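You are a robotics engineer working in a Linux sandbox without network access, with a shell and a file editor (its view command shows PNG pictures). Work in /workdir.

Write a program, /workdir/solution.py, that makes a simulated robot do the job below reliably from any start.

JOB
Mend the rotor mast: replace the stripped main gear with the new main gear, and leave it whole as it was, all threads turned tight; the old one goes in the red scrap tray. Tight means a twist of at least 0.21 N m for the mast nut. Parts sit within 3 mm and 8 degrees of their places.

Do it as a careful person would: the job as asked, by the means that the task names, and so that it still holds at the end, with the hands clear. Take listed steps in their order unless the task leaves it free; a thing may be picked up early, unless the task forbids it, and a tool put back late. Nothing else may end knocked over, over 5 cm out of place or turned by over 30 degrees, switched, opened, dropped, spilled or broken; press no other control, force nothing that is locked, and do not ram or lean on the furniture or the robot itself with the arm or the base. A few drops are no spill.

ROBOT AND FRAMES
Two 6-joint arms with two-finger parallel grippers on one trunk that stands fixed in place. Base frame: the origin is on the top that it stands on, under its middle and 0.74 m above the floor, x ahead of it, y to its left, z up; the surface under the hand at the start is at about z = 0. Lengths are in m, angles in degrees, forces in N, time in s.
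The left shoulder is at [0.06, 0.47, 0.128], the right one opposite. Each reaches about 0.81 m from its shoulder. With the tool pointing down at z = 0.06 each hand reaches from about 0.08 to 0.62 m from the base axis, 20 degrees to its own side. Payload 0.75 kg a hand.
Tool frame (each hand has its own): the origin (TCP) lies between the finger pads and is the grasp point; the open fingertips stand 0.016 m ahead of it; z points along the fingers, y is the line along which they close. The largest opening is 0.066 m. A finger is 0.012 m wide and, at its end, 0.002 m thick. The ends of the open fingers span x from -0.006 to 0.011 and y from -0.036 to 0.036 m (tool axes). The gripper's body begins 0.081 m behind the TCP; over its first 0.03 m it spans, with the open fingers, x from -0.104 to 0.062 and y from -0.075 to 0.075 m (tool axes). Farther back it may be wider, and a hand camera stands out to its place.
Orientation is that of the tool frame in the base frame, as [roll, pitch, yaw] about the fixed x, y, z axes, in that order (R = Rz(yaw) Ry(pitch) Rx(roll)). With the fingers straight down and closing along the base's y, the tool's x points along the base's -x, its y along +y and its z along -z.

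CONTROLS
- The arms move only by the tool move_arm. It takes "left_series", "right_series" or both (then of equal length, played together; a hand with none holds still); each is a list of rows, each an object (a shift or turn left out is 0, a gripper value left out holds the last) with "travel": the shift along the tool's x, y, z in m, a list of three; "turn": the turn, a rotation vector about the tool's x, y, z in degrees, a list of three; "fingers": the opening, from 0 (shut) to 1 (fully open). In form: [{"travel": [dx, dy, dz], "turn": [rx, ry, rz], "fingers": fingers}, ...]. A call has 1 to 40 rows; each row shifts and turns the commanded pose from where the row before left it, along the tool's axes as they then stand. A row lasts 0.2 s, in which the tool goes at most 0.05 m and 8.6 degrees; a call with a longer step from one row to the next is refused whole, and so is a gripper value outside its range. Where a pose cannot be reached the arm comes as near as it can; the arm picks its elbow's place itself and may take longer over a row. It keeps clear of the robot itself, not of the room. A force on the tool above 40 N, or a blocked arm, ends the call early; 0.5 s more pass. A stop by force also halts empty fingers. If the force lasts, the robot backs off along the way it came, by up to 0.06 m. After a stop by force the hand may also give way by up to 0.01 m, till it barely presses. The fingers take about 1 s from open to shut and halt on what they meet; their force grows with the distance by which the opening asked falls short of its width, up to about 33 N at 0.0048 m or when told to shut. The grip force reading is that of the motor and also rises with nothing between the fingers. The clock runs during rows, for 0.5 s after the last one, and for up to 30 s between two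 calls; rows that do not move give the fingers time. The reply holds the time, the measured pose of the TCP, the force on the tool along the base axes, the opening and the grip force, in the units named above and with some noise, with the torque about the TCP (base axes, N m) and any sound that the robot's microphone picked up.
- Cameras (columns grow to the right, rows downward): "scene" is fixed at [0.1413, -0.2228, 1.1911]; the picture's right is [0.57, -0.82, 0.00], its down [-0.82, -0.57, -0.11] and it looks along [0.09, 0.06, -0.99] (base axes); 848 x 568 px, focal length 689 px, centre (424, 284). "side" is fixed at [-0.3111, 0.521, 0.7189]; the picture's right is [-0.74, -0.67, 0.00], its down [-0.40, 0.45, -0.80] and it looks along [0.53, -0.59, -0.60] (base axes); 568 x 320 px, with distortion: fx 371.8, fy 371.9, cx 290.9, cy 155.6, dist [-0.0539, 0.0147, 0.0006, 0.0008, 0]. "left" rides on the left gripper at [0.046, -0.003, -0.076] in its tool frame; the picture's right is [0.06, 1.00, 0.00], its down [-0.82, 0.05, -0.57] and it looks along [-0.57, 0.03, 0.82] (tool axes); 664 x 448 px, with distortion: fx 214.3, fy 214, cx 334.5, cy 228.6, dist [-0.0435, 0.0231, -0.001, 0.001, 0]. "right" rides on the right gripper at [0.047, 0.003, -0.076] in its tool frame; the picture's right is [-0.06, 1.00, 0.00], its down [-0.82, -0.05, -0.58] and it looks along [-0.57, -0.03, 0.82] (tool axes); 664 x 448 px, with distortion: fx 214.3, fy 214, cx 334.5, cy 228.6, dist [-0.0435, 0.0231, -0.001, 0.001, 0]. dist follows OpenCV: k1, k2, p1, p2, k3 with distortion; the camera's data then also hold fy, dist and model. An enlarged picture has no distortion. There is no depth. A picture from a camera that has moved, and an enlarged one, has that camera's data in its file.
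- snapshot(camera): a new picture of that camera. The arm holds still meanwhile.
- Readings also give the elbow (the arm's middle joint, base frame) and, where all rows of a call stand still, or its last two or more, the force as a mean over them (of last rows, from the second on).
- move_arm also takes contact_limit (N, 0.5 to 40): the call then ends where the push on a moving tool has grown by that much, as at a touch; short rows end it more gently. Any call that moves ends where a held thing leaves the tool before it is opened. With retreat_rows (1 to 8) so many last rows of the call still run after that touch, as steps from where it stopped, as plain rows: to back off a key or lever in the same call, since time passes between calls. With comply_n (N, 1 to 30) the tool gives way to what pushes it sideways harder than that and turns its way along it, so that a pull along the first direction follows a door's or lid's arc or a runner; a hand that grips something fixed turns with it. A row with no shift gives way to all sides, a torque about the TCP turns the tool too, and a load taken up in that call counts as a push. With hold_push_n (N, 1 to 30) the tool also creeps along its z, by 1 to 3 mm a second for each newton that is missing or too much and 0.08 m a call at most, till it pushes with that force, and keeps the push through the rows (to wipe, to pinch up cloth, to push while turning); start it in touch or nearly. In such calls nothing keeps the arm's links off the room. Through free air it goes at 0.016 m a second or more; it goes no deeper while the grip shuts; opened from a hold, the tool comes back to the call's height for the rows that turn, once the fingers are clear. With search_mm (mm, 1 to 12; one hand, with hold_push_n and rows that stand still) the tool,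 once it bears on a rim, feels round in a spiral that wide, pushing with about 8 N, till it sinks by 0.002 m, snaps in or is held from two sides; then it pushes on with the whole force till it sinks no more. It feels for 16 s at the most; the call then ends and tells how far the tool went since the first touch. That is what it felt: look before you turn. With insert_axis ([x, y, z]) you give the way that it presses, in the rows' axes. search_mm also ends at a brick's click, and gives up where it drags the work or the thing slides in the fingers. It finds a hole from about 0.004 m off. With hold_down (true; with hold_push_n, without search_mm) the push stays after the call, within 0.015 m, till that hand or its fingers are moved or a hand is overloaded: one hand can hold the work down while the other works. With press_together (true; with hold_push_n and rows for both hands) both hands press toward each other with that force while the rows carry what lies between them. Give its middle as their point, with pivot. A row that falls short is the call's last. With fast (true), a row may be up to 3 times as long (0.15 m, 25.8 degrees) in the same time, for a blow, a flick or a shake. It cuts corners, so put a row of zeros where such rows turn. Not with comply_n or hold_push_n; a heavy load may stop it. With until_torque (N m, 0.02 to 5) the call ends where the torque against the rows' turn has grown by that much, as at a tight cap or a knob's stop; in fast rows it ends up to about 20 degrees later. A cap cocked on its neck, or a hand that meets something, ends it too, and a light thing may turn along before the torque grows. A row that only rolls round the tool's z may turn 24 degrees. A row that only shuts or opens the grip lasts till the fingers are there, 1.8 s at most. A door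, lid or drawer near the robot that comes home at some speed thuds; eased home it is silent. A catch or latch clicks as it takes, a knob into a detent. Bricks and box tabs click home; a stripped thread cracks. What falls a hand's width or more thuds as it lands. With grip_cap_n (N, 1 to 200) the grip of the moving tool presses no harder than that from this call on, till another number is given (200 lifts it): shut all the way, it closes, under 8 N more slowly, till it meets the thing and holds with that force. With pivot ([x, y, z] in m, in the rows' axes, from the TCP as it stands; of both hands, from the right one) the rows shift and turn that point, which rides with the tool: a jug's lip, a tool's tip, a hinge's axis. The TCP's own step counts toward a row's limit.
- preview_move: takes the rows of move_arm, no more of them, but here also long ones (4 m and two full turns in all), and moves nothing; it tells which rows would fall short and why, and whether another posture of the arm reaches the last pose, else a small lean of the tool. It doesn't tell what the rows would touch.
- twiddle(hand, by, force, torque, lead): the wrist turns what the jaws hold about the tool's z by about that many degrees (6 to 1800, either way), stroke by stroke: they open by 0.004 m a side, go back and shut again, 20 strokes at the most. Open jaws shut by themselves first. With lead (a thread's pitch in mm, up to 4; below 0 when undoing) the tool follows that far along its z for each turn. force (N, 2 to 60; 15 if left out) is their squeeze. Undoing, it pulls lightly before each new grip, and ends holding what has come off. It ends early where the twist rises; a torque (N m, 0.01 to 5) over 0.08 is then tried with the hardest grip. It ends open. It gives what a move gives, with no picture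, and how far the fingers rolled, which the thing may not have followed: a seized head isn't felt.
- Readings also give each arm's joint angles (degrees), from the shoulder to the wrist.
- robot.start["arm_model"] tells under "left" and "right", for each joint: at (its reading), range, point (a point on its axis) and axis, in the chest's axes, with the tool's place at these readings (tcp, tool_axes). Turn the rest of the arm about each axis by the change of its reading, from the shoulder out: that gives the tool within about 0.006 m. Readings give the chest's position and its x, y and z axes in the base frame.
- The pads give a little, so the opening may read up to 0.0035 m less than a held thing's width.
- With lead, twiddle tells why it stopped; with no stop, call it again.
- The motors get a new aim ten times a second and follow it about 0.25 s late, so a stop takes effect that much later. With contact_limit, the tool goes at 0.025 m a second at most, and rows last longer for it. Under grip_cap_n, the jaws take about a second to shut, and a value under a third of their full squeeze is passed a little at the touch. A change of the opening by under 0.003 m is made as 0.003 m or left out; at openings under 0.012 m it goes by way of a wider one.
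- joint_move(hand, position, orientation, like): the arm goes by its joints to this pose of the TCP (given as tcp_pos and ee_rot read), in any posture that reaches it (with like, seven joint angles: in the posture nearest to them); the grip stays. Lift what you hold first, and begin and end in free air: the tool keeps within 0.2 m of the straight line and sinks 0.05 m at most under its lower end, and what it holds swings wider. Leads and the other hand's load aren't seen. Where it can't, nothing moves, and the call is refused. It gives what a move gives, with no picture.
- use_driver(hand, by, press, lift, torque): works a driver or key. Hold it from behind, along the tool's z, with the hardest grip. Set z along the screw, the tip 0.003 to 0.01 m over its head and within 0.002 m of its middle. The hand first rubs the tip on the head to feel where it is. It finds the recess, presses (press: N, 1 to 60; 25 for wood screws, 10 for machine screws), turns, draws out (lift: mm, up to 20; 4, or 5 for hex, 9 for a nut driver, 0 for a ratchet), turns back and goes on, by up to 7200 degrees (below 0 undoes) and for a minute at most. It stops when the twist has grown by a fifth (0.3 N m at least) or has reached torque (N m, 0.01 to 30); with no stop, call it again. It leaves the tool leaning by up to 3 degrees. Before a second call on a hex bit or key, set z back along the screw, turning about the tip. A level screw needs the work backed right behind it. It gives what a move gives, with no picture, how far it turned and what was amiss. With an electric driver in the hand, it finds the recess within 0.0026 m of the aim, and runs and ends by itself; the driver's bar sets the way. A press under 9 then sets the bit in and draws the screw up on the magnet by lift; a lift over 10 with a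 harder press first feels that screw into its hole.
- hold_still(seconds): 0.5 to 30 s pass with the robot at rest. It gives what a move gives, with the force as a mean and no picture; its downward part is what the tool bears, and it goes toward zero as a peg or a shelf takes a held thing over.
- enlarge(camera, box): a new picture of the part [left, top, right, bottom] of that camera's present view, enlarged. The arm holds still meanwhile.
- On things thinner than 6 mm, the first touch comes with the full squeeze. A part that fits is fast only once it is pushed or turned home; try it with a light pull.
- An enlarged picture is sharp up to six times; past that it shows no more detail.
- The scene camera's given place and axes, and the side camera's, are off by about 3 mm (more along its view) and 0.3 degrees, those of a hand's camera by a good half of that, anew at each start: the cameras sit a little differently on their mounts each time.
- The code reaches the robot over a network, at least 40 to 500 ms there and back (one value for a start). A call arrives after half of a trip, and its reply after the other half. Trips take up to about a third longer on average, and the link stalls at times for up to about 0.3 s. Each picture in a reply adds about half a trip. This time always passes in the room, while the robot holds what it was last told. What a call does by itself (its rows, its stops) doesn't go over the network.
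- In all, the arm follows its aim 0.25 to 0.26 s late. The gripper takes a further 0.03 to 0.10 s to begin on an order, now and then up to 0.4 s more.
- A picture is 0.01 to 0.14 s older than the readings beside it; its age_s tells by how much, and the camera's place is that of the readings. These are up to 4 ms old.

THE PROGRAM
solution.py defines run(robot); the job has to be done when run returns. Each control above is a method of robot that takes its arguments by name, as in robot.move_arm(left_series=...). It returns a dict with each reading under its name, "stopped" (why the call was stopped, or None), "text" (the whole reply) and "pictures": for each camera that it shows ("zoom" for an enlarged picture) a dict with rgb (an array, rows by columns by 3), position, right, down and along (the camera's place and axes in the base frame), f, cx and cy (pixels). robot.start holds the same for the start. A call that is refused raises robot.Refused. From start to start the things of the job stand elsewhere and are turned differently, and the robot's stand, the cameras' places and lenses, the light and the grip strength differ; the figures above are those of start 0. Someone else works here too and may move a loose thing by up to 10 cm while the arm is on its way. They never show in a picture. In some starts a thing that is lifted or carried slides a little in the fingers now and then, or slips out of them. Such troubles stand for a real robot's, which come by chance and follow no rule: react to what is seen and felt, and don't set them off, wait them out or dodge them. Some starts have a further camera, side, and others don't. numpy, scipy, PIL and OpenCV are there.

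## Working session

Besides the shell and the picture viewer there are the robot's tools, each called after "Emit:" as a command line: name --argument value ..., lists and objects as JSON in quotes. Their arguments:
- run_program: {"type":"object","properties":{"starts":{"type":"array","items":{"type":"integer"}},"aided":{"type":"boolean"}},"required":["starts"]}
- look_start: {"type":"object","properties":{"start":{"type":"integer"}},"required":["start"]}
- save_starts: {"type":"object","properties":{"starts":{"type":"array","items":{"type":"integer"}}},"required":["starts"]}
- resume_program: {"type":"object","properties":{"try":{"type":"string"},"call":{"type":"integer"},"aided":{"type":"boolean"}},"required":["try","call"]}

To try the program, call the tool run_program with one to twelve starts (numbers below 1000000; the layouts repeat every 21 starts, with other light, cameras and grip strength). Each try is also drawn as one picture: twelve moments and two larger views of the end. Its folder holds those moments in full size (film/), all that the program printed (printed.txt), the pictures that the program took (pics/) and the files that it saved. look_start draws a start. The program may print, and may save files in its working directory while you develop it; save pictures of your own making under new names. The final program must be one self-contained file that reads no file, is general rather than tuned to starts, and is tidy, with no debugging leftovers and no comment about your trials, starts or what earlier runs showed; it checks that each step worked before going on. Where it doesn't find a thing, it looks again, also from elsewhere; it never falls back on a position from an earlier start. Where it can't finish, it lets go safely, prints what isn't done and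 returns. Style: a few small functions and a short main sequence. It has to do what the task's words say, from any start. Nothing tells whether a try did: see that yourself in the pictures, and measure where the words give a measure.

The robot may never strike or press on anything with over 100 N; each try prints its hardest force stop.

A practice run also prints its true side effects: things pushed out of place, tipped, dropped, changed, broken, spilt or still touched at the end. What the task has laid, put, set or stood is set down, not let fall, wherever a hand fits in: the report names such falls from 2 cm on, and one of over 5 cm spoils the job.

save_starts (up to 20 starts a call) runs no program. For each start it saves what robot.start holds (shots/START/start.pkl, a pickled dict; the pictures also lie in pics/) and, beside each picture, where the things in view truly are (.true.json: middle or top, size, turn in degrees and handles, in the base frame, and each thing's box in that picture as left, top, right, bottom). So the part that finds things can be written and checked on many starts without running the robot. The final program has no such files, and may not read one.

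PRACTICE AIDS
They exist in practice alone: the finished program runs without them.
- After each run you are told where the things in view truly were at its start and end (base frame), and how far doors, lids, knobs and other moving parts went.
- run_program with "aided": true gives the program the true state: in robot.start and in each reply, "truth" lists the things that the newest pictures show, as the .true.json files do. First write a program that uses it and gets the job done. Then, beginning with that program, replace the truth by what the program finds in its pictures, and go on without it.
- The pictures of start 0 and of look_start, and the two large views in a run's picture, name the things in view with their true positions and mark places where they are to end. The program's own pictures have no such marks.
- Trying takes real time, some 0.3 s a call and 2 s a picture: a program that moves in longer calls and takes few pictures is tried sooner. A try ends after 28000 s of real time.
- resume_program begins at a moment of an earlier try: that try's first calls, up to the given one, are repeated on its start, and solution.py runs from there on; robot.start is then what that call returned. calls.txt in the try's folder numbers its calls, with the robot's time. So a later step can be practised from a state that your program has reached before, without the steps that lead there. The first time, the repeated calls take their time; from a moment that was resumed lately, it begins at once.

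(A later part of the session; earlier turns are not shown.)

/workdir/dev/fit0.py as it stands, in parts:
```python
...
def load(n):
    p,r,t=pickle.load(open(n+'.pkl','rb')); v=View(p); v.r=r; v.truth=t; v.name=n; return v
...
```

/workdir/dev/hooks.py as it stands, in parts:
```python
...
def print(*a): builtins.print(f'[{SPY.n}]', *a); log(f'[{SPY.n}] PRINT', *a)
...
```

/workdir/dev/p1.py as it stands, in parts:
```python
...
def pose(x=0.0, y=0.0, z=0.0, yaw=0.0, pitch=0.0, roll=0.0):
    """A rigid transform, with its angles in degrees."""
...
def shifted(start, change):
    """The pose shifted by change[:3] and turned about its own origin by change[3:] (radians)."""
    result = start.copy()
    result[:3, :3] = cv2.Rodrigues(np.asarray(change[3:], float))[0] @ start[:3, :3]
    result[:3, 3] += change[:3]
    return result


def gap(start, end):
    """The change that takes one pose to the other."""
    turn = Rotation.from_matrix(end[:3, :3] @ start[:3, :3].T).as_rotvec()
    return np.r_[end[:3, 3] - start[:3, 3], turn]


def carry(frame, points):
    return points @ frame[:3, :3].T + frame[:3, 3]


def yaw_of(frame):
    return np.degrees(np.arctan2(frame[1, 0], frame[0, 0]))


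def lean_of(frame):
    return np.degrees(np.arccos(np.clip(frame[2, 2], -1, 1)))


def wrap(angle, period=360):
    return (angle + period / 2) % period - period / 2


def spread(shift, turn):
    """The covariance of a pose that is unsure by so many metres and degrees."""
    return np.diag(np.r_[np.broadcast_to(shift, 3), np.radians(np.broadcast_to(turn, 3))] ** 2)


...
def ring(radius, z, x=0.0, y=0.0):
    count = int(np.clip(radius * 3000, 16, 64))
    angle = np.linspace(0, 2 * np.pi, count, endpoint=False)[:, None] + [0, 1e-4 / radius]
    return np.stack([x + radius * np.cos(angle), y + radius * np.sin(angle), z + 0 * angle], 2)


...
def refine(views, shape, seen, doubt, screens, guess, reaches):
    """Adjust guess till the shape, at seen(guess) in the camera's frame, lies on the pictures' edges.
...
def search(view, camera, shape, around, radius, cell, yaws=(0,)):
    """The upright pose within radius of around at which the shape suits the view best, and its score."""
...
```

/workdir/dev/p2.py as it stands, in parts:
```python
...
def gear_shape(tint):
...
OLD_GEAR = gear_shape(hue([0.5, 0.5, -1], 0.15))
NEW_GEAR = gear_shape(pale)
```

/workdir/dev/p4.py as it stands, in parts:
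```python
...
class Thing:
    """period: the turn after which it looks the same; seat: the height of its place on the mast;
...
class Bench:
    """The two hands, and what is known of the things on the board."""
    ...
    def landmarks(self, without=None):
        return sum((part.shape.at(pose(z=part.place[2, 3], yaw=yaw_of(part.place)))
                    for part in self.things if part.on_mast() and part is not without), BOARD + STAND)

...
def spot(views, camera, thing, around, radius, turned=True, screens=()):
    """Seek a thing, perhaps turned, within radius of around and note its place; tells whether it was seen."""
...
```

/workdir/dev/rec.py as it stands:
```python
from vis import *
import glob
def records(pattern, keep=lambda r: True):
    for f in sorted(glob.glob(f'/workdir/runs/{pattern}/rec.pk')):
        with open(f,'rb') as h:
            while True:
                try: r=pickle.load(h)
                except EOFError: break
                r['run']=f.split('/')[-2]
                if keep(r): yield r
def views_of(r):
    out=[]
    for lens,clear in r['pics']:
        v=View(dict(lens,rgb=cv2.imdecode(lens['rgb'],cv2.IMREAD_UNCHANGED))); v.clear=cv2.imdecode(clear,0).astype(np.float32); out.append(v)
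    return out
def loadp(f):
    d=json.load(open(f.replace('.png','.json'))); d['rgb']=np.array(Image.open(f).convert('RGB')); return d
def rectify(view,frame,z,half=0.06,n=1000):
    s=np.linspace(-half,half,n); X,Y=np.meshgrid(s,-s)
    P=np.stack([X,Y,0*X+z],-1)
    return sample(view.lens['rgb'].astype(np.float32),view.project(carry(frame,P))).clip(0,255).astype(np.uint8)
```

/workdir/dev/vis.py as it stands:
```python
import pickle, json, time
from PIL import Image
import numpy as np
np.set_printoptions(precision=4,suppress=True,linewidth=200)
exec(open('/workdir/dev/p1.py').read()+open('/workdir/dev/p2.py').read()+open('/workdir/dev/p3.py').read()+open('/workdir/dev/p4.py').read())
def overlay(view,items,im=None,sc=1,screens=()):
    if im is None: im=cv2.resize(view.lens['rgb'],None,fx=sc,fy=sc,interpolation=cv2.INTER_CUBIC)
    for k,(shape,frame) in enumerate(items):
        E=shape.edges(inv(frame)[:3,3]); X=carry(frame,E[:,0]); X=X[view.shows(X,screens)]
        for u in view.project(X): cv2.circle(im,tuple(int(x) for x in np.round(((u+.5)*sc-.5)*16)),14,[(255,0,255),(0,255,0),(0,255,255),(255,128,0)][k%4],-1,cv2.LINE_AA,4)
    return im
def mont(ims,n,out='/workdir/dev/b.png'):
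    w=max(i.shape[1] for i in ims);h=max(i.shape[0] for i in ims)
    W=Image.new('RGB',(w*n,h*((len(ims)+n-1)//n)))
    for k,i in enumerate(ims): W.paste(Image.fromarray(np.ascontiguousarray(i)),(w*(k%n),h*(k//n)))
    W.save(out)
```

```bash
cd /workdir/dev; ls ../runs/030_start111/f032[05]* ../runs/030_start108/f0255* ../runs/030_start109/f0252*; python - <<'E'
from vis import *
import glob
fs=[glob.glob(p)[-1] for p in ('/workdir/runs/030_start111/f0320*','/workdir/runs/030_start111/f0325*','/workdir/runs/030_start108/f0255*','/workdir/runs/030_start109/f0252*')]
fs[0]=sorted(glob.glob('/workdir/runs/030_start111/f0320*'))[-1]
mont([np.array(Image.open(f)) for f in fs],2)
E
```

```text
../runs/030_start108/f0255_71.jpg
../runs/030_start109/f0252_71.jpg
../runs/030_start111/f0320_84.jpg
../runs/030_start111/f0320_85.jpg
../runs/030_start111/f0325_87.jpg
```

View /workdir/dev/b.png

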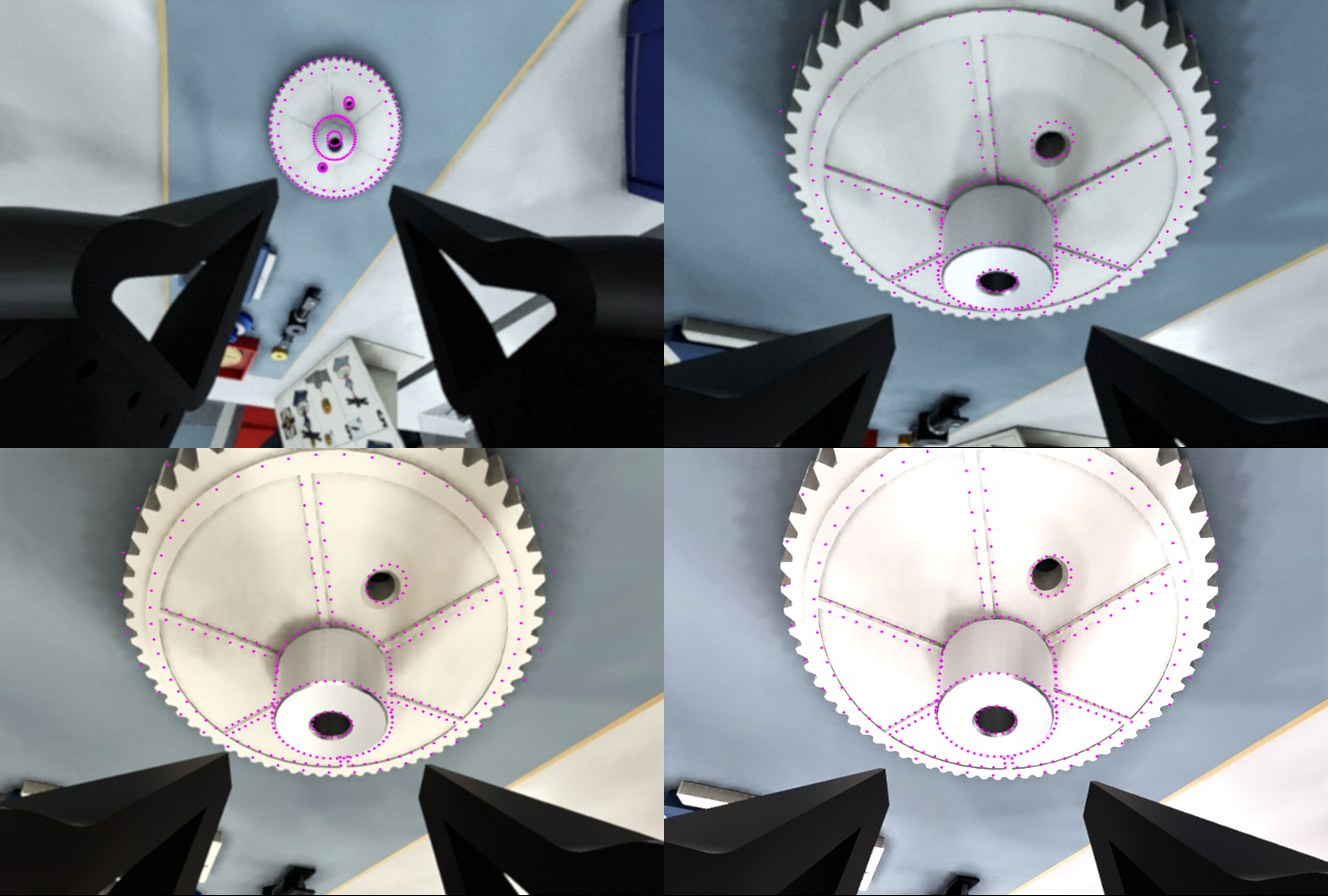

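```bash
cd /workdir/dev; cat s1.py; python - <<'E'
from rec import *
R=[r for r in records('030_start10[147]',lambda r:r['thing']=='new gear' and r['radius']==.01)]
ims=[]
for r in R[:4]:
    V=views_of(r); t=r['truth']['main gear']; print(r['run'],r['n'],t['centre'],t['yaw'],t['tilt'])
    th=Thing('g',NEW_GEAR,180); th.place=None
    spot(V,r['camera'],th,r['around'],r['radius'],False); print(th.place[:3,3])
    im=rectify(V[1],inv(r['camera'])@th.place,.011,.06,1000)
    for rad in (.048,.050,.052,.054,.056): cv2.ellipse(im,(500,500),(int(rad/.06*500),)*2,0,-5,5,(255,0,0),1); cv2.ellipse(im,(500,500),(int(rad/.06*500),)*2,0,175,185,(255,0,0),1)
    ims.append(im)
mont(ims[:2],2)
E
```

```text
from rec import *
import collections,sys
NAMES = {'stripped gear': 'stripped main gear', 'new gear': 'main gear'}
HALF = {'mast nut': .007, 'rotor head': .0145, 'swashplate': .018, 'bearing block': .014, 'stripped gear': .014, 'new gear': .014, 'scrap tray': .0125}
class R: start={'arm_model':{'left':0,'right':0}}
Hand=lambda *a:None
import vis; vis.Hand=Hand
B=Bench(R); T={t.name:t for t in B.things}
res=collections.defaultdict(list)
for r in records(sys.argv[1],lambda r:r['radius']<0.2 and (r['thing']!='mast nut' or r['radius']>.007) and r['thing']!='scrap tray'):
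    t=r['truth'].get(NAMES.get(r['thing'],r['thing']))
    if not t: continue
    V=views_of(r); th=T[r['thing']]
    for k,v in r['places'].items(): getattr(B,k).place=v
    far=r['radius']>.1 or r['camera'][2,3]>.28
    around=r['around'] if far else pose(*r['around'][:3,3],t['yaw']+90+np.random.default_rng(r['n']).normal()*2)
    ok=spot(V,r['camera'],th,around,r['radius'],far,[(B.landmarks(th),inv(r['camera']))])
    key=(r['thing'],r['radius'],far)
    if not ok: res[key].append(None); print('fail',r['run'],r['n'],key); continue
    c=carry(th.place,np.array([-.004*(th.name=='swashplate'),0,HALF[th.name]]))+[*r['site'],0]
    e=np.r_[(c-t['centre'])*1000,wrap(yaw_of(th.place)-t['yaw']-90,th.period) if th.period else 0,lean_of(th.place)-t['tilt']]
    res[key].append(e)
    if abs(e[3])>3 or abs(e[:3]).max()>2.5: print(r['run'],r['n'],key,e.round(1),flush=True)
pickle.dump(dict(res),open(sys.argv[2],'wb'))
030_start101 223 [0.208, 0.071, 0.024] -70.0 0
[-0.0618  0.1511  0.0093]
030_start101 256 [0.34, 0.12, 0.024] -90.0 0
[0.0697 0.1996 0.0092]
030_start104 222 [0.26, 0.219, 0.024] -130.0 0
[-0.01    0.2988  0.0093]
030_start104 252 [0.339, 0.119, 0.024] -89.0 0
[0.0693 0.1982 0.0097]
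```

View /workdir/dev/b.png

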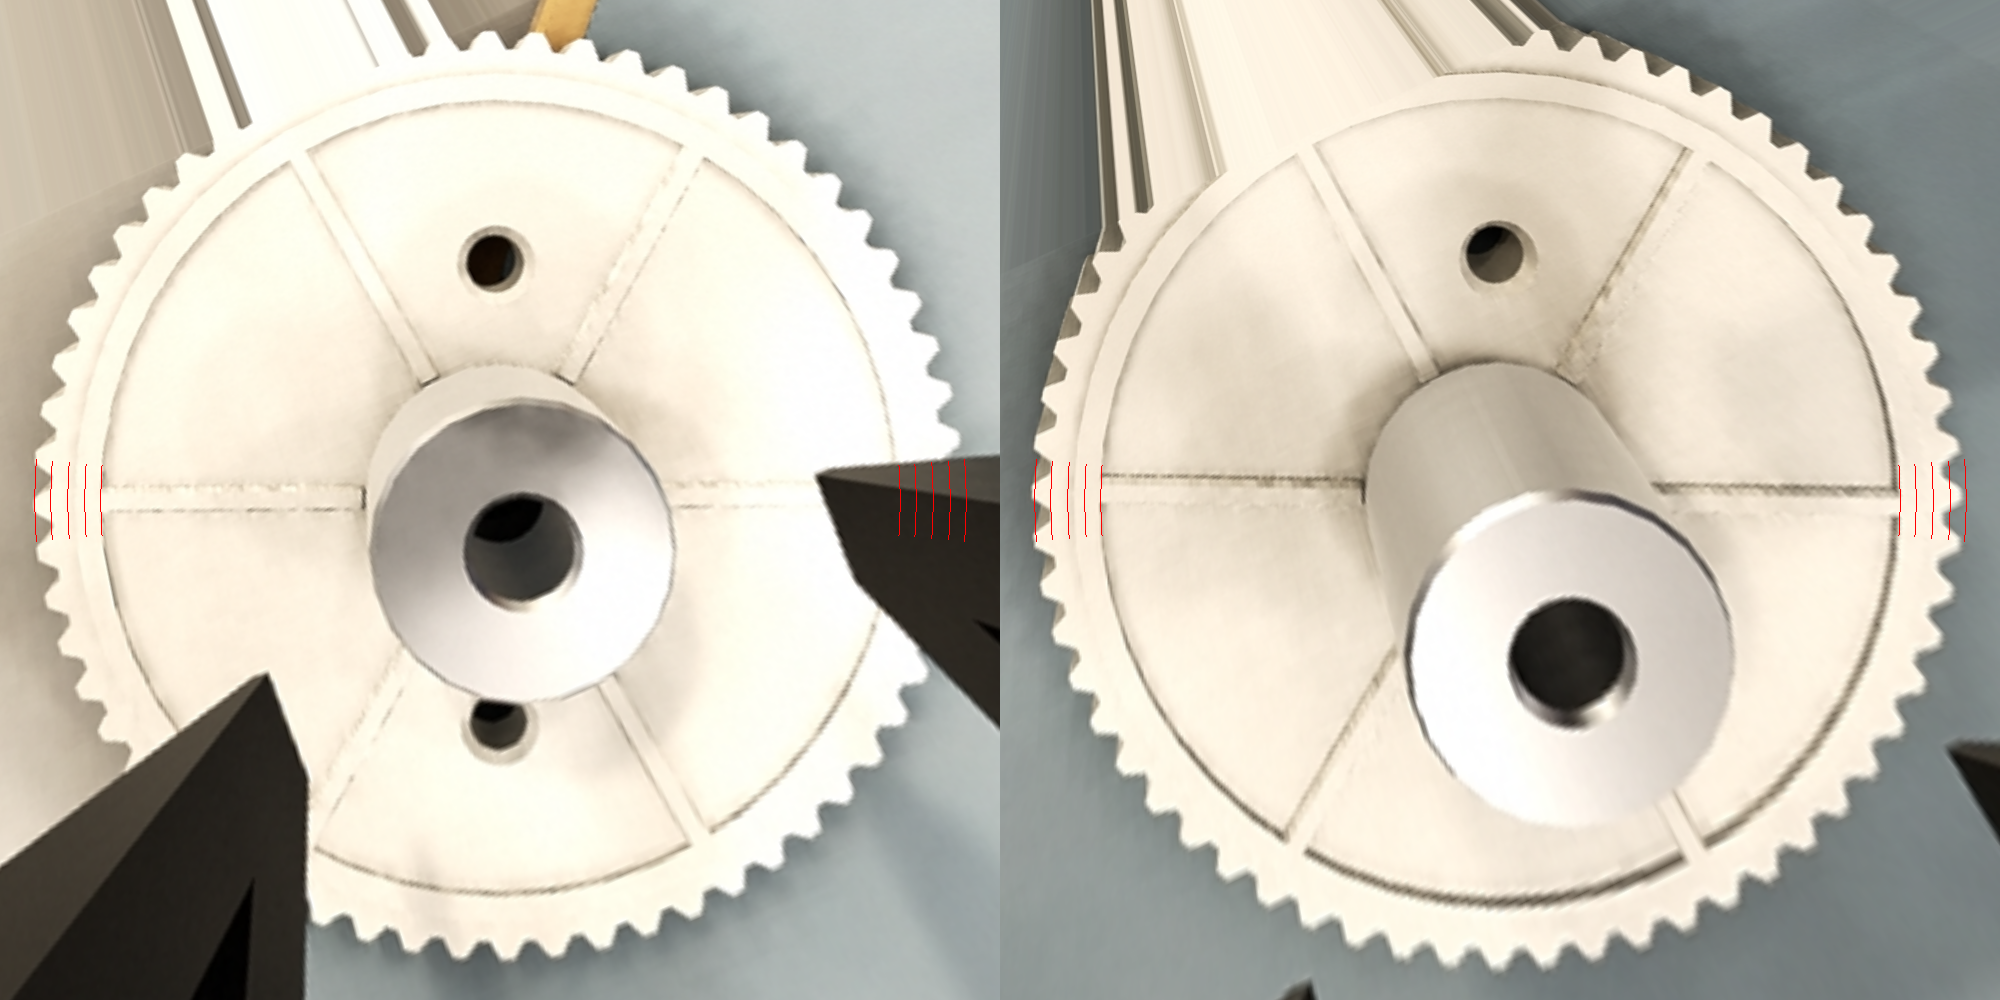

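```bash
cd /workdir/dev; cat > s2.py <<'E'
from rec import *
import vis,sys,os
if not os.path.exists('s2.pkl'):
    R=[r for p in('023_*','025_*','030_*') for r in records(p,lambda r:'gear' in r['thing'] and r['radius']<.02 and any('gear' in k for k in r['truth']))]
    pickle.dump(R,open('s2.pkl','wb'))
R=pickle.load(open('s2.pkl','rb'))
NAMES = {'stripped gear': 'stripped main gear', 'new gear': 'main gear'}
class Ro: start={'arm_model':{'left':0,'right':0}}
vis.Hand=lambda *a:None
B=Bench(Ro); T={t.name:t for t in B.things}
LAST=[0]
_f=vis.fit
def hook(f):
    def g(*a,**k):
        r=f(*a,**k); LAST[0]=r[2]; return r
    vis.fit=g
hook(_f)
def test(R,show=True,noise=0):
    out=[]; t0=time.time()
    for r in R:
        t=r['truth'].get(NAMES[r['thing']])
        if not t or abs(np.array(t['centre'][:2])-r['site']-r['around'][:2,3]).max()>.02: continue
        V=views_of(r); th=T[r['thing']]
        for k,v in r['places'].items(): getattr(B,k).place=v
        far=r['camera'][2,3]>.25
        around=r['around']
        if noise: around=shifted(around,np.random.default_rng(r['n']+noise).normal(size=6)*[.002,.002,.002,0,0,.03])
        ok=vis.spot(V,r['camera'],th,around,r['radius'],far,[(B.landmarks(th),inv(r['camera']))])
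        if not ok: print('fail',r['run'],r['n'],round(LAST[0],2)); out.append([9,9,9,9,9,LAST[0]]); continue
        c=carry(th.place,np.array([0,0,.014]))+[*r['site'],0]
        e=np.r_[(c-t['centre'])*1000,wrap(yaw_of(th.place)-t['yaw']-90,180),lean_of(th.place)-t['tilt'],LAST[0]]
        out.append(e)
        if show and (abs(e[3])>2.5 or abs(e[:3]).max()>2.2 or e[5]<.5): print(r['run'],r['n'],r['thing'],r['radius'],e.round(2),flush=True)
    out=np.array(out); print(len(out),'rms',np.sqrt((out[:,:5]**2).mean(0)).round(2),'mean',out.mean(0).round(2),'minsup',np.sort(out[:,5])[:5].round(2),'t',round((time.time()-t0)/len(out),2))
if __name__=='__main__':
    test(R); test(R,noise=1)
E
time OMP_NUM_THREADS=1 python s2.py
```

```text
023_start12 179 stripped gear 0.006 [ 0.11 -0.02 -1.15  2.54  0.11  0.59]
023_start12 220 new gear 0.01 [ 1.84 -1.97 -4.02  0.59  0.6   0.61]
023_start12 250 new gear 0.01 [-1.53  2.14  2.51 -1.53  1.57  0.48]
023_start13 187 stripped gear 0.006 [ 0.09 -0.15 -0.73  2.7   0.05  0.6 ]
023_start14 180 stripped gear 0.006 [ 0.18 -0.07 -0.97  2.69  0.03  0.56]
023_start16 226 new gear 0.01 [ 2.62 -7.41  2.32 -0.93  1.64  0.67]
023_start16 255 new gear 0.01 [  3.02 -10.11   1.76  -1.07   2.23   0.6 ]
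023_start16 322 new gear 0.01 [ 2.41 -6.65 -1.33 -0.35  1.36  0.64]
023_start16 357 new gear 0.01 [ 2.5  -4.14  3.13 -1.48  2.83  0.48]
023_start16 414 new gear 0.01 [ 2.04 -4.07 -1.83 -0.74  0.55  0.67]
023_start16 449 new gear 0.01 [ 1.38 -3.67 -0.55 -0.23  0.53  0.7 ]
023_start18 178 stripped gear 0.006 [ 0.23  0.06 -0.96  2.68  0.04  0.59]
023_start22 185 stripped gear 0.006 [ 0.16  0.01 -0.94  2.6   0.05  0.62]
023_start22 227 new gear 0.01 [ 3.28 -3.61 -5.36  0.72  0.77  0.65]
023_start22 257 new gear 0.01 [-0.21  0.92  0.77 -2.    1.63  0.48]
023_start24 204 stripped gear 0.006 [-0.21 -0.62 -1.01  2.56  0.02  0.6 ]
023_start28 180 stripped gear 0.006 [ 0.23 -0.02 -0.98 -2.53  0.03  0.63]
023_start31 221 new gear 0.01 [ 1.85  1.95 -3.31 -0.98  0.83  0.67]
023_start31 251 new gear 0.01 [ 1.66  1.43 -2.44  0.1   0.55  0.66]
023_start36 176 stripped gear 0.006 [-0.08 -0.28 -1.07  2.71  0.07  0.64]
023_start36 219 new gear 0.01 [ 1.64  0.55 -3.63  0.21  0.94  0.57]
023_start36 250 new gear 0.01 [ 1.05 -1.61 -2.8  -0.05  0.68  0.59]
023_start50 180 stripped gear 0.006 [ 0.22  0.03 -1.11  2.56  0.03  0.59]
030_start101 180 stripped gear 0.006 [ 0.26  0.12 -0.8   2.55  0.08  0.61]
030_start102 180 stripped gear 0.006 [ 0.18  0.18 -1.19  2.59  0.09  0.59]
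030_start103 202 stripped gear 0.006 [ 0.21  0.03 -1.12  2.63  0.04  0.55]
030_start105 181 stripped gear 0.006 [ 0.22  0.02 -1.04  2.6   0.09  0.61]
030_start106 183 stripped gear 0.006 [ 0.08 -0.23 -0.49  2.55  0.08  0.53]
030_start108 255 new gear 0.01 [-1.26  3.32  2.94 -0.27  1.9   0.42]
030_start109 252 new gear 0.01 [-0.61  2.    1.14 -0.1   1.59  0.44]
030_start110 180 stripped gear 0.006 [ 0.11  0.01 -0.62  2.58  0.04  0.57]
030_start111 226 stripped gear 0.006 [-0.08 -0.43 -1.27 -2.53  0.07  0.63]
030_start111 325 new gear 0.01 [-2.27  4.91  2.1   0.07  1.54  0.45]
129 rms [0.78 1.66 1.25 1.25 0.58] mean [ 0.25 -0.21 -0.71  0.23  0.3   0.62] minsup [0.42 0.44 0.45 0.48 0.48] t 0.4
023_start12 179 stripped gear 0.006 [ 0.1  -0.03 -1.19  2.53  0.09  0.59]
023_start12 220 new gear 0.01 [ 1.85 -1.97 -4.   -1.    0.63  0.61]
023_start12 250 new gear 0.01 [-1.49  2.31  2.68 -1.36  1.63  0.48]
023_start14 180 stripped gear 0.006 [ 0.19 -0.08 -0.97  2.73  0.03  0.55]
023_start16 226 new gear 0.01 [ 2.61 -7.42  2.34  0.79  1.64  0.67]
023_start16 255 new gear 0.01 [ 1.01 -5.46  5.94 -1.5   3.42  0.48]
023_start16 322 new gear 0.01 [ 2.41 -6.65 -1.28 -0.36  1.37  0.64]
023_start16 357 new gear 0.01 [ 2.5  -4.47  2.57 -0.9   2.28  0.48]
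023_start16 414 new gear 0.01 [ 2.04 -4.07 -1.84 -0.78  0.53  0.67]
023_start16 449 new gear 0.01 [ 1.39 -3.68 -0.55 -0.2   0.51  0.7 ]
023_start18 178 stripped gear 0.006 [ 0.23  0.06 -1.    2.67  0.04  0.59]
023_start18 250 new gear 0.01 [-1.8   3.52  3.33 -0.83  2.32  0.47]
023_start22 185 stripped gear 0.006 [ 0.16  0.   -0.9   2.52  0.04  0.62]
023_start22 227 new gear 0.01 [ 3.28 -3.61 -5.36  0.74  0.77  0.65]
023_start22 257 new gear 0.01 [-0.22  0.84  0.65 -1.9   1.3   0.48]
023_start24 204 stripped gear 0.006 [-0.22 -0.63 -0.95  2.56  0.03  0.59]
023_start28 180 stripped gear 0.006 [ 0.25 -0.03 -1.    2.75  0.06  0.63]
023_start28 250 new gear 0.01 [-1.2   4.03  2.21 -0.19  1.93  0.43]
023_start31 221 new gear 0.01 [ 1.85  1.95 -3.29 -0.99  0.83  0.67]
023_start31 251 new gear 0.01 [-0.37  5.79  1.22  0.91  2.01  0.46]
023_start36 176 stripped gear 0.006 [-0.08 -0.28 -1.1   2.7   0.08  0.64]
023_start36 219 new gear 0.01 [ 1.64  0.56 -3.59  0.2   0.91  0.57]
023_start36 250 new gear 0.01 [-1.4   2.62  1.04  0.76  1.98  0.45]
023_start50 180 stripped gear 0.006 [ 0.26  0.08 -1.48  2.63  0.07  0.59]
030_start101 180 stripped gear 0.006 [ 0.27  0.13 -0.9   2.63  0.08  0.61]
030_start103 202 stripped gear 0.006 [ 0.2   0.04 -1.11  2.63  0.02  0.54]
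030_start105 181 stripped gear 0.006 [ 0.22  0.01 -0.93  2.62  0.08  0.61]
030_start106 255 new gear 0.01 [-1.93  4.05  3.39 -0.48  2.3   0.5 ]
030_start107 180 stripped gear 0.006 [ 0.38 -0.14 -1.13 -2.69  0.07  0.6 ]
030_start107 252 new gear 0.01 [-2.56  2.9   3.32 -0.65  2.15  0.5 ]
030_start108 255 new gear 0.01 [-2.66  3.41  3.62 -0.56  2.21  0.41]
030_start109 252 new gear 0.01 [-0.66  2.06  1.21 -0.19  1.62  0.43]
030_start110 180 stripped gear 0.006 [ 0.12  0.02 -0.67  2.64  0.05  0.57]
030_start111 226 stripped gear 0.006 [-0.08 -0.44 -1.25 -2.59  0.06  0.62]
129 rms [0.8  1.65 1.42 1.22 0.75] mean [ 0.15 -0.01 -0.54  0.16  0.38  0.62] minsup [0.41 0.43 0.43 0.45 0.46] t 0.48
real	1m55.809s
user	1m54.472s
sys	0m0.591s
```

```bash
cd /workdir/dev; cat > s3.py <<'E'
from s2 import *
import s2
R=[r for r in R if r['run']!='023_start16' and (r['thing']=='new gear' or r['n']%2==0)]
def hop(share,count,reach):
  def f(views, shape, seen, doubt, screens=(), starts=6):
    best=s2._f(views,shape,seen,doubt,screens,starts)
    if len(views)>1:
        for step,reaches in zip(np.random.default_rng(1).multivariate_normal(np.zeros(len(doubt)), doubt, count),cycle(reach)):
            best=max(best,refine(views,shape,seen,doubt,screens,best[0]+share*step,reaches),key=lambda r:r[2])
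    return best
  return f
def model(outer,inner=.0481):
    for g in (NEW_GEAR,OLD_GEAR):
        m=gear_shape(pale).close_up.marks; m[1]=ring(inner,.0106)
        g.close_up.marks=m+([ring(outer,.0106)[::2]] if outer else [])
v=sys.argv[1]
for name,f,outer in eval(v):
    hook(eval(f)); model(outer); print('==',name,f,outer)
    for noise in (0,1): test(R,False,noise)
E
export OMP_NUM_THREADS=1
(python s3.py '[("base","s2._f",0),("rim","s2._f",.051),("hop","hop(.5,8,[(9,4,2.5)])",0)]' > o1.txt &
python s3.py '[("hop","hop(1,8,[(16,8,4,2.5)])",0),("hop","hop(.7,8,[(20,10,5,2.5),(6,2.5)])",0)]' > o2.txt; wait); cat o1.txt o2.txt
```

```text
== base s2._f 0
97 rms [0.66 1.02 1.3  1.19 0.51] mean [ 0.15  0.09 -0.82  0.09  0.29  0.62] minsup [0.42 0.44 0.45 0.48 0.48] t 0.5
97 rms [0.76 1.3  1.42 1.17 0.72] mean [ 0.04  0.31 -0.62  0.05  0.39  0.61] minsup [0.41 0.43 0.43 0.45 0.46] t 0.49
== rim s2._f 0.051
fail 030_start109 252 0.4
97 rms [1.1  1.27 1.6  1.54 1.13] mean [ 0.25  0.14 -0.81  0.15  0.51  0.58] minsup [0.4  0.4  0.46 0.47 0.49] t 0.53
fail 030_start108 255 0.38
97 rms [1.18 1.58 1.7  1.52 1.23] mean [ 0.12  0.39 -0.58  0.11  0.54  0.58] minsup [0.38 0.41 0.41 0.41 0.44] t 0.57
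== hop hop(.5,8,[(9,4,2.5)]) 0
97 rms [0.68 0.99 1.29 1.11 0.35] mean [ 0.16  0.06 -0.81 -0.06  0.19  0.62] minsup [0.42 0.46 0.48 0.49 0.51] t 0.9
97 rms [0.69 1.19 1.32 1.08 0.5 ] mean [ 0.09  0.22 -0.68 -0.18  0.26  0.62] minsup [0.42 0.43 0.45 0.47 0.48] t 0.82
== hop hop(1,8,[(16,8,4,2.5)]) 0
97 rms [0.69 1.07 1.33 1.12 0.39] mean [ 0.18  0.02 -0.85 -0.14  0.21  0.63] minsup [0.42 0.46 0.48 0.51 0.54] t 0.93
97 rms [0.75 1.15 1.4  1.14 0.53] mean [ 0.13  0.15 -0.74 -0.05  0.27  0.62] minsup [0.42 0.43 0.45 0.48 0.5 ] t 0.97
== hop hop(.7,8,[(20,10,5,2.5),(6,2.5)]) 0
97 rms [0.69 1.02 1.31 1.1  0.35] mean [ 0.18  0.01 -0.85 -0.27  0.2   0.63] minsup [0.42 0.46 0.48 0.51 0.54] t 0.86
97 rms [0.78 1.16 1.4  1.12 0.55] mean [ 0.11  0.15 -0.74 -0.21  0.28  0.62] minsup [0.42 0.43 0.45 0.48 0.5 ] t 0.86
```

```bash
cd /workdir/dev; cat > s4.py <<'E'
from s2 import *
ims=[]
for r in R:
    if (r['run'],r['n']) not in (('030_start108',255),('030_start109',252),('030_start111',325),('023_start12',250),('023_start22',257),('030_start107',252)): continue
    t=r['truth']['main gear']; V=views_of(r); cam=r['camera']
    P=pose(*(np.array(t['centre'])-[*r['site'],.014]),t['yaw']+90)
    seen=lambda c:inv(cam)@shifted(P,c); D=spread(.002,[4,4,3])
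    for reaches in ((2.5,),(6,2.5),(12,6,2.5),(20,10,5,2.5,2.5)):
        g=refine(V,NEW_GEAR,seen,D,(),np.zeros(6),reaches); print(r['run'],reaches,round(g[2],2),(g[0][:3]*1000).round(1),np.degrees(g[0][3:]).round(1))
    g=refine(V[:1],NEW_GEAR,seen,D,(),np.zeros(6),(5,3)); print('   wide only',round(g[2],2),(g[0][:3]*1000).round(1),np.degrees(g[0][3:]).round(1))
    rough=search(V[0],cam,NEW_GEAR,r['around'],.01,.001)[0]; print('   around',(gap(P,r['around'])[:3]*1000).round(1),'rough',(gap(P,rough)[:3]*1000).round(1),round(wrap(yaw_of(rough)-yaw_of(P),180),1))
    ims.append(overlay(V[1],[(NEW_GEAR,seen(refine(V,NEW_GEAR,seen,D,(),np.zeros(6),(12,6,2.5))[0]))]))
mont(ims,3)
E
python s4.py
```

```text
023_start12 (2.5,) 0.4 [-0.2  0.  -0.1] [ 0.2  0.1 -0.3]
023_start12 (6, 2.5) 0.41 [-0.3  0.   0. ] [ 0.2 -0.  -0.3]
023_start12 (12, 6, 2.5) 0.47 [-1.   1.   1.4] [-0.4 -0.1 -0.6]
023_start12 (20, 10, 5, 2.5, 2.5) 0.45 [-1.2  1.7  1.5] [ 0.6  0.2 -0.4]
   wide only 0.49 [-0.9  1.4  1.1] [ 0.6  0.2 -0.4]
   around [-0.5  1.5  1.3] rough [-1.5  0.5  1.3] -0.1
023_start22 (2.5,) 0.47 [-0.2  0.2  0.2] [ 0.1 -0.3 -0.7]
023_start22 (6, 2.5) 0.48 [-0.2  0.4  0.4] [ 0.3 -0.3 -0.7]
023_start22 (12, 6, 2.5) 0.47 [-0.1  0.7  0.4] [ 0.8 -0.5 -0.4]
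023_start22 (20, 10, 5, 2.5, 2.5) 0.47 [-0.2  1.2  0.6] [ 1.3  0.  -0.3]
   wide only 0.55 [0.1 0.3 0.1] [ 0.1 -0.6 -0.7]
   around [ 0.7 -1.  -0.4] rough [-0.3 -0.  -0.4] -0.4
030_start107 (2.5,) 0.44 [-0.1  0.2  0.1] [0.6 0.1 0.5]
030_start107 (6, 2.5) 0.62 [-0.2 -1.4 -0.8] [ 0.6 -0.4  0.4]
030_start107 (12, 6, 2.5) 0.66 [-0.4 -1.7 -0.6] [-0.1 -0.1  0.1]
030_start107 (20, 10, 5, 2.5, 2.5) 0.62 [-0.5 -1.4 -1. ] [ 0.8  0.1 -0.4]
   wide only 0.58 [-0.3 -1.  -0.6] [1.2 0.2 0.8]
   around [-0.9  0.4  2. ] rough [-1.9  1.4  2. ] 0.6
030_start108 (2.5,) 0.51 [ 0.1 -0.9 -0.3] [-0.3  0.2 -0.4]
030_start108 (6, 2.5) 0.56 [ 0.  -1.2 -0.5] [-0.2  0.1 -0.2]
030_start108 (12, 6, 2.5) 0.55 [ 0.  -1.2 -0.5] [-0.2  0.1 -0.2]
030_start108 (20, 10, 5, 2.5, 2.5) 0.55 [ 0.  -1.1 -0.5] [-0.1  0.1 -0.1]
   wide only 0.49 [ 0.4 -0.9 -0.1] [-0.6 -0.3 -0.7]
   around [-0.3  1.4  1.7] rough [-1.3  2.4  1.7] -0.2
030_start109 (2.5,) 0.52 [-0.1 -0.4 -0.4] [-0.4 -0.2 -0. ]
030_start109 (6, 2.5) 0.54 [-0.2 -0.2 -0.5] [ 0.1  0.2 -0.1]
030_start109 (12, 6, 2.5) 0.52 [-0.2 -0.3 -0.6] [ 0.1  0.1 -0.7]
030_start109 (20, 10, 5, 2.5, 2.5) 0.52 [-0.2 -0.3 -0.6] [ 0.1  0.1 -0.8]
   wide only 0.57 [ 0.3 -0.5 -0.1] [-0.4  0.1 -0.1]
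   around [0.3 0.  1.1] rough [-0.7  3.   1.1] 0.3
030_start111 (2.5,) 0.49 [-0.2  0.3 -0.1] [ 0.3  0.3 -0.1]
030_start111 (6, 2.5) 0.61 [-0.1  0.2 -0.7] [-0.3 -0.1 -0.8]
030_start111 (12, 6, 2.5) 0.61 [-0.1  0.2 -0.7] [-0.4 -0.  -0.9]
030_start111 (20, 10, 5, 2.5, 2.5) 0.61 [-0.1  0.2 -0.7] [-0.4 -0.  -0.9]
   wide only 0.56 [-0.2  0.5 -0.1] [-0.1 -0.2 -0.4]
   around [-1.   2.3  1.2] rough [-2.   4.3  1.2] 0.4
```

View /workdir/dev/b.png

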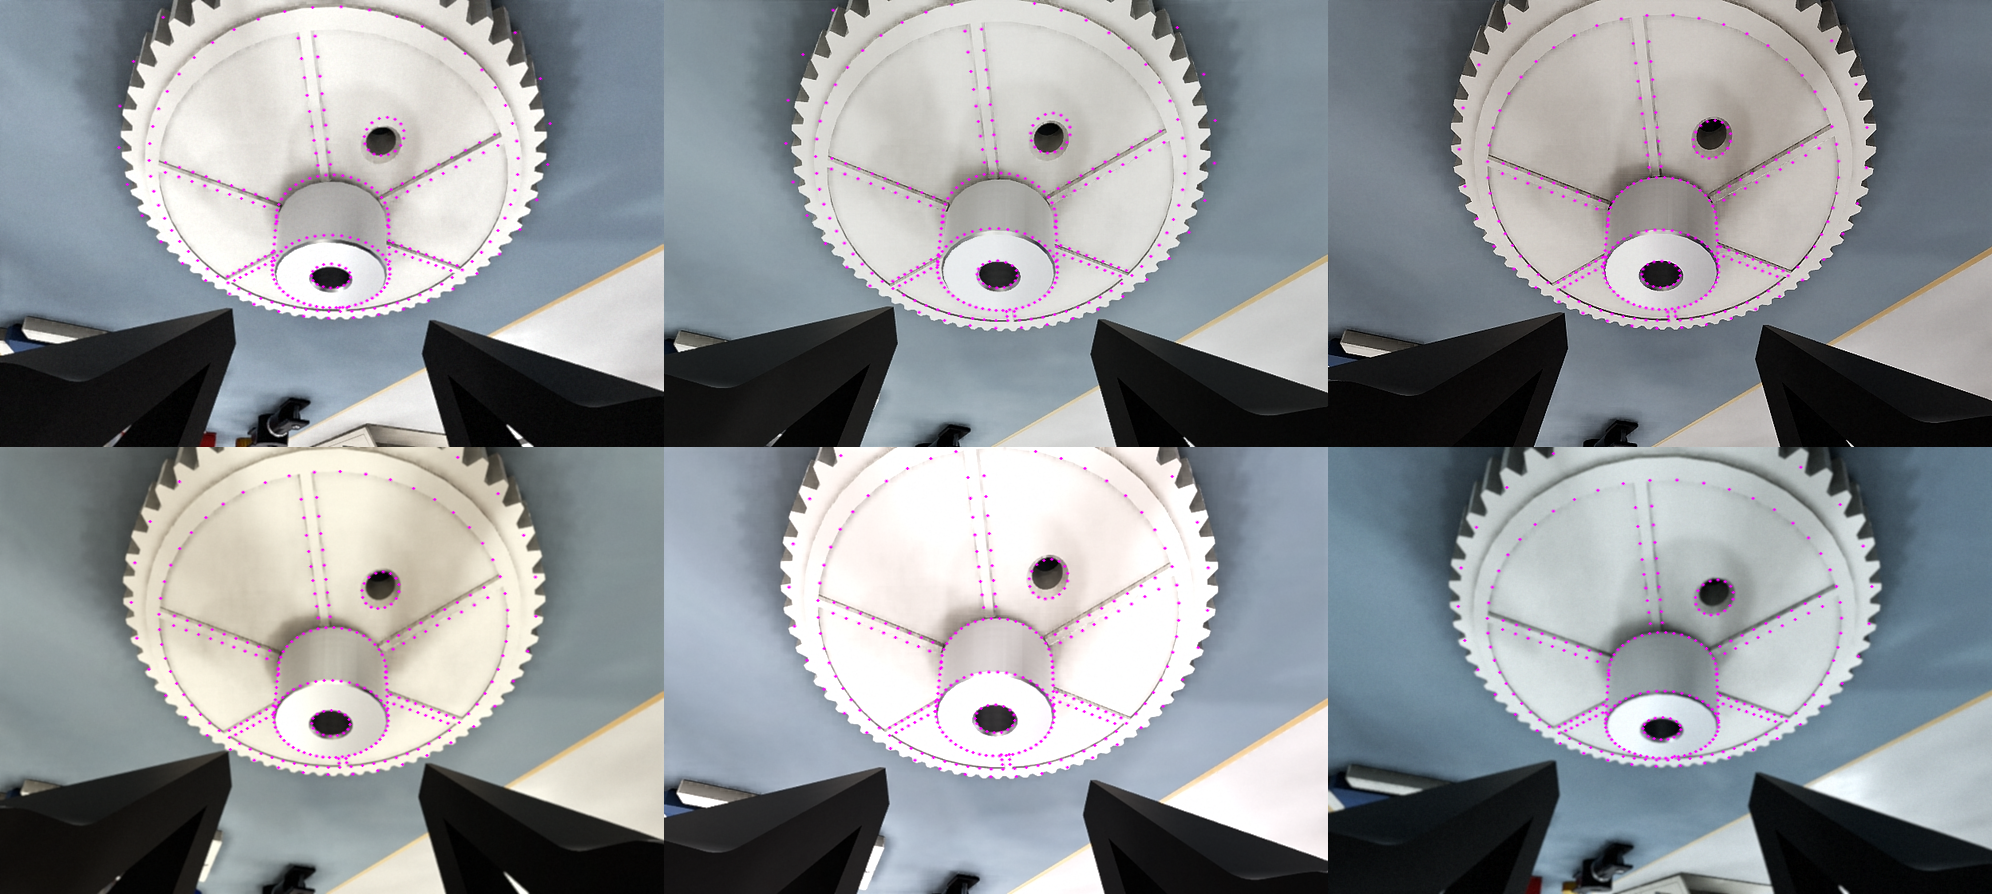

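```bash
cd /workdir/dev; cat > s3.py <<'E'
from s2 import *
import s2
R=[r for r in R if r['run']!='023_start16' and (r['thing']=='new gear' or r['n']%2==0)]
def mk(depths,reaches=(6,2.5),first=True):
  def f(views, shape, seen, doubt, screens=(), starts=6):
    best=s2._f(views,shape,seen,doubt,screens,starts)
    if len(views)>1:
        # direction of the line of sight in the guess's axes
        base=best[0].copy()
        if first: base[3:5]=0
        ray=np.array([(norm(seen(base+1e-4*u)[:3,3])-norm(seen(base)[:3,3]))/1e-4 for u in np.eye(6)])
        for d in depths:
            best=max(best,refine(views,shape,seen,doubt,screens,base+d*ray,reaches),key=lambda r:r[2])
    return best
  return f
for f in eval(sys.argv[1]):
    hook(eval(f)); print('==',f)
    for noise in (0,1): test(R,False,noise)
E
export OMP_NUM_THREADS=1
(python s3.py '["mk((-.004,-.002,.002,.004,.006))","mk((-.004,-.002,.002,.004,.006),first=False)"]' > o1.txt &
python s3.py '["mk((-.006,-.003,0,.003,.006,.009),(9,4,2.5))","mk((-.004,0,.004,.008),(12,6,2.5))"]' > o2.txt; wait); cat o1.txt o2.txt
```

```text
== mk((-.004,-.002,.002,.004,.006))
97 rms [0.66 0.99 1.28 1.17 0.4 ] mean [ 0.16  0.06 -0.8   0.1   0.22  0.62] minsup [0.42 0.45 0.48 0.49 0.51] t 0.36
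97 rms [0.74 1.24 1.37 1.16 0.56] mean [ 0.05  0.26 -0.65  0.03  0.29  0.61] minsup [0.42 0.43 0.45 0.47 0.47] t 0.39
== mk((-.004,-.002,.002,.004,.006),first=False)
97 rms [0.69 1.03 1.3  1.17 0.38] mean [ 0.21 -0.07 -0.93  0.09  0.21  0.62] minsup [0.46 0.5  0.51 0.51 0.52] t 0.41
97 rms [0.64 0.87 1.33 1.17 0.44] mean [ 0.21 -0.06 -0.95  0.04  0.26  0.62] minsup [0.43 0.46 0.48 0.49 0.51] t 0.45
== mk((-.006,-.003,0,.003,.006,.009),(9,4,2.5))
97 rms [0.67 1.01 1.27 1.18 0.28] mean [ 0.21 -0.08 -0.92  0.09  0.18  0.63] minsup [0.46 0.51 0.51 0.51 0.54] t 0.43
97 rms [0.62 0.89 1.27 1.21 0.37] mean [ 0.24 -0.11 -0.97  0.06  0.23  0.62] minsup [0.49 0.49 0.5  0.52 0.54] t 0.48
== mk((-.004,0,.004,.008),(12,6,2.5))
97 rms [0.62 0.9  1.26 1.19 0.36] mean [ 0.24 -0.12 -0.96  0.09  0.21  0.63] minsup [0.5  0.5  0.51 0.52 0.53] t 0.47
97 rms [0.63 0.88 1.3  1.21 0.45] mean [ 0.21 -0.06 -0.94  0.06  0.26  0.62] minsup [0.48 0.48 0.49 0.49 0.51] t 0.48
```

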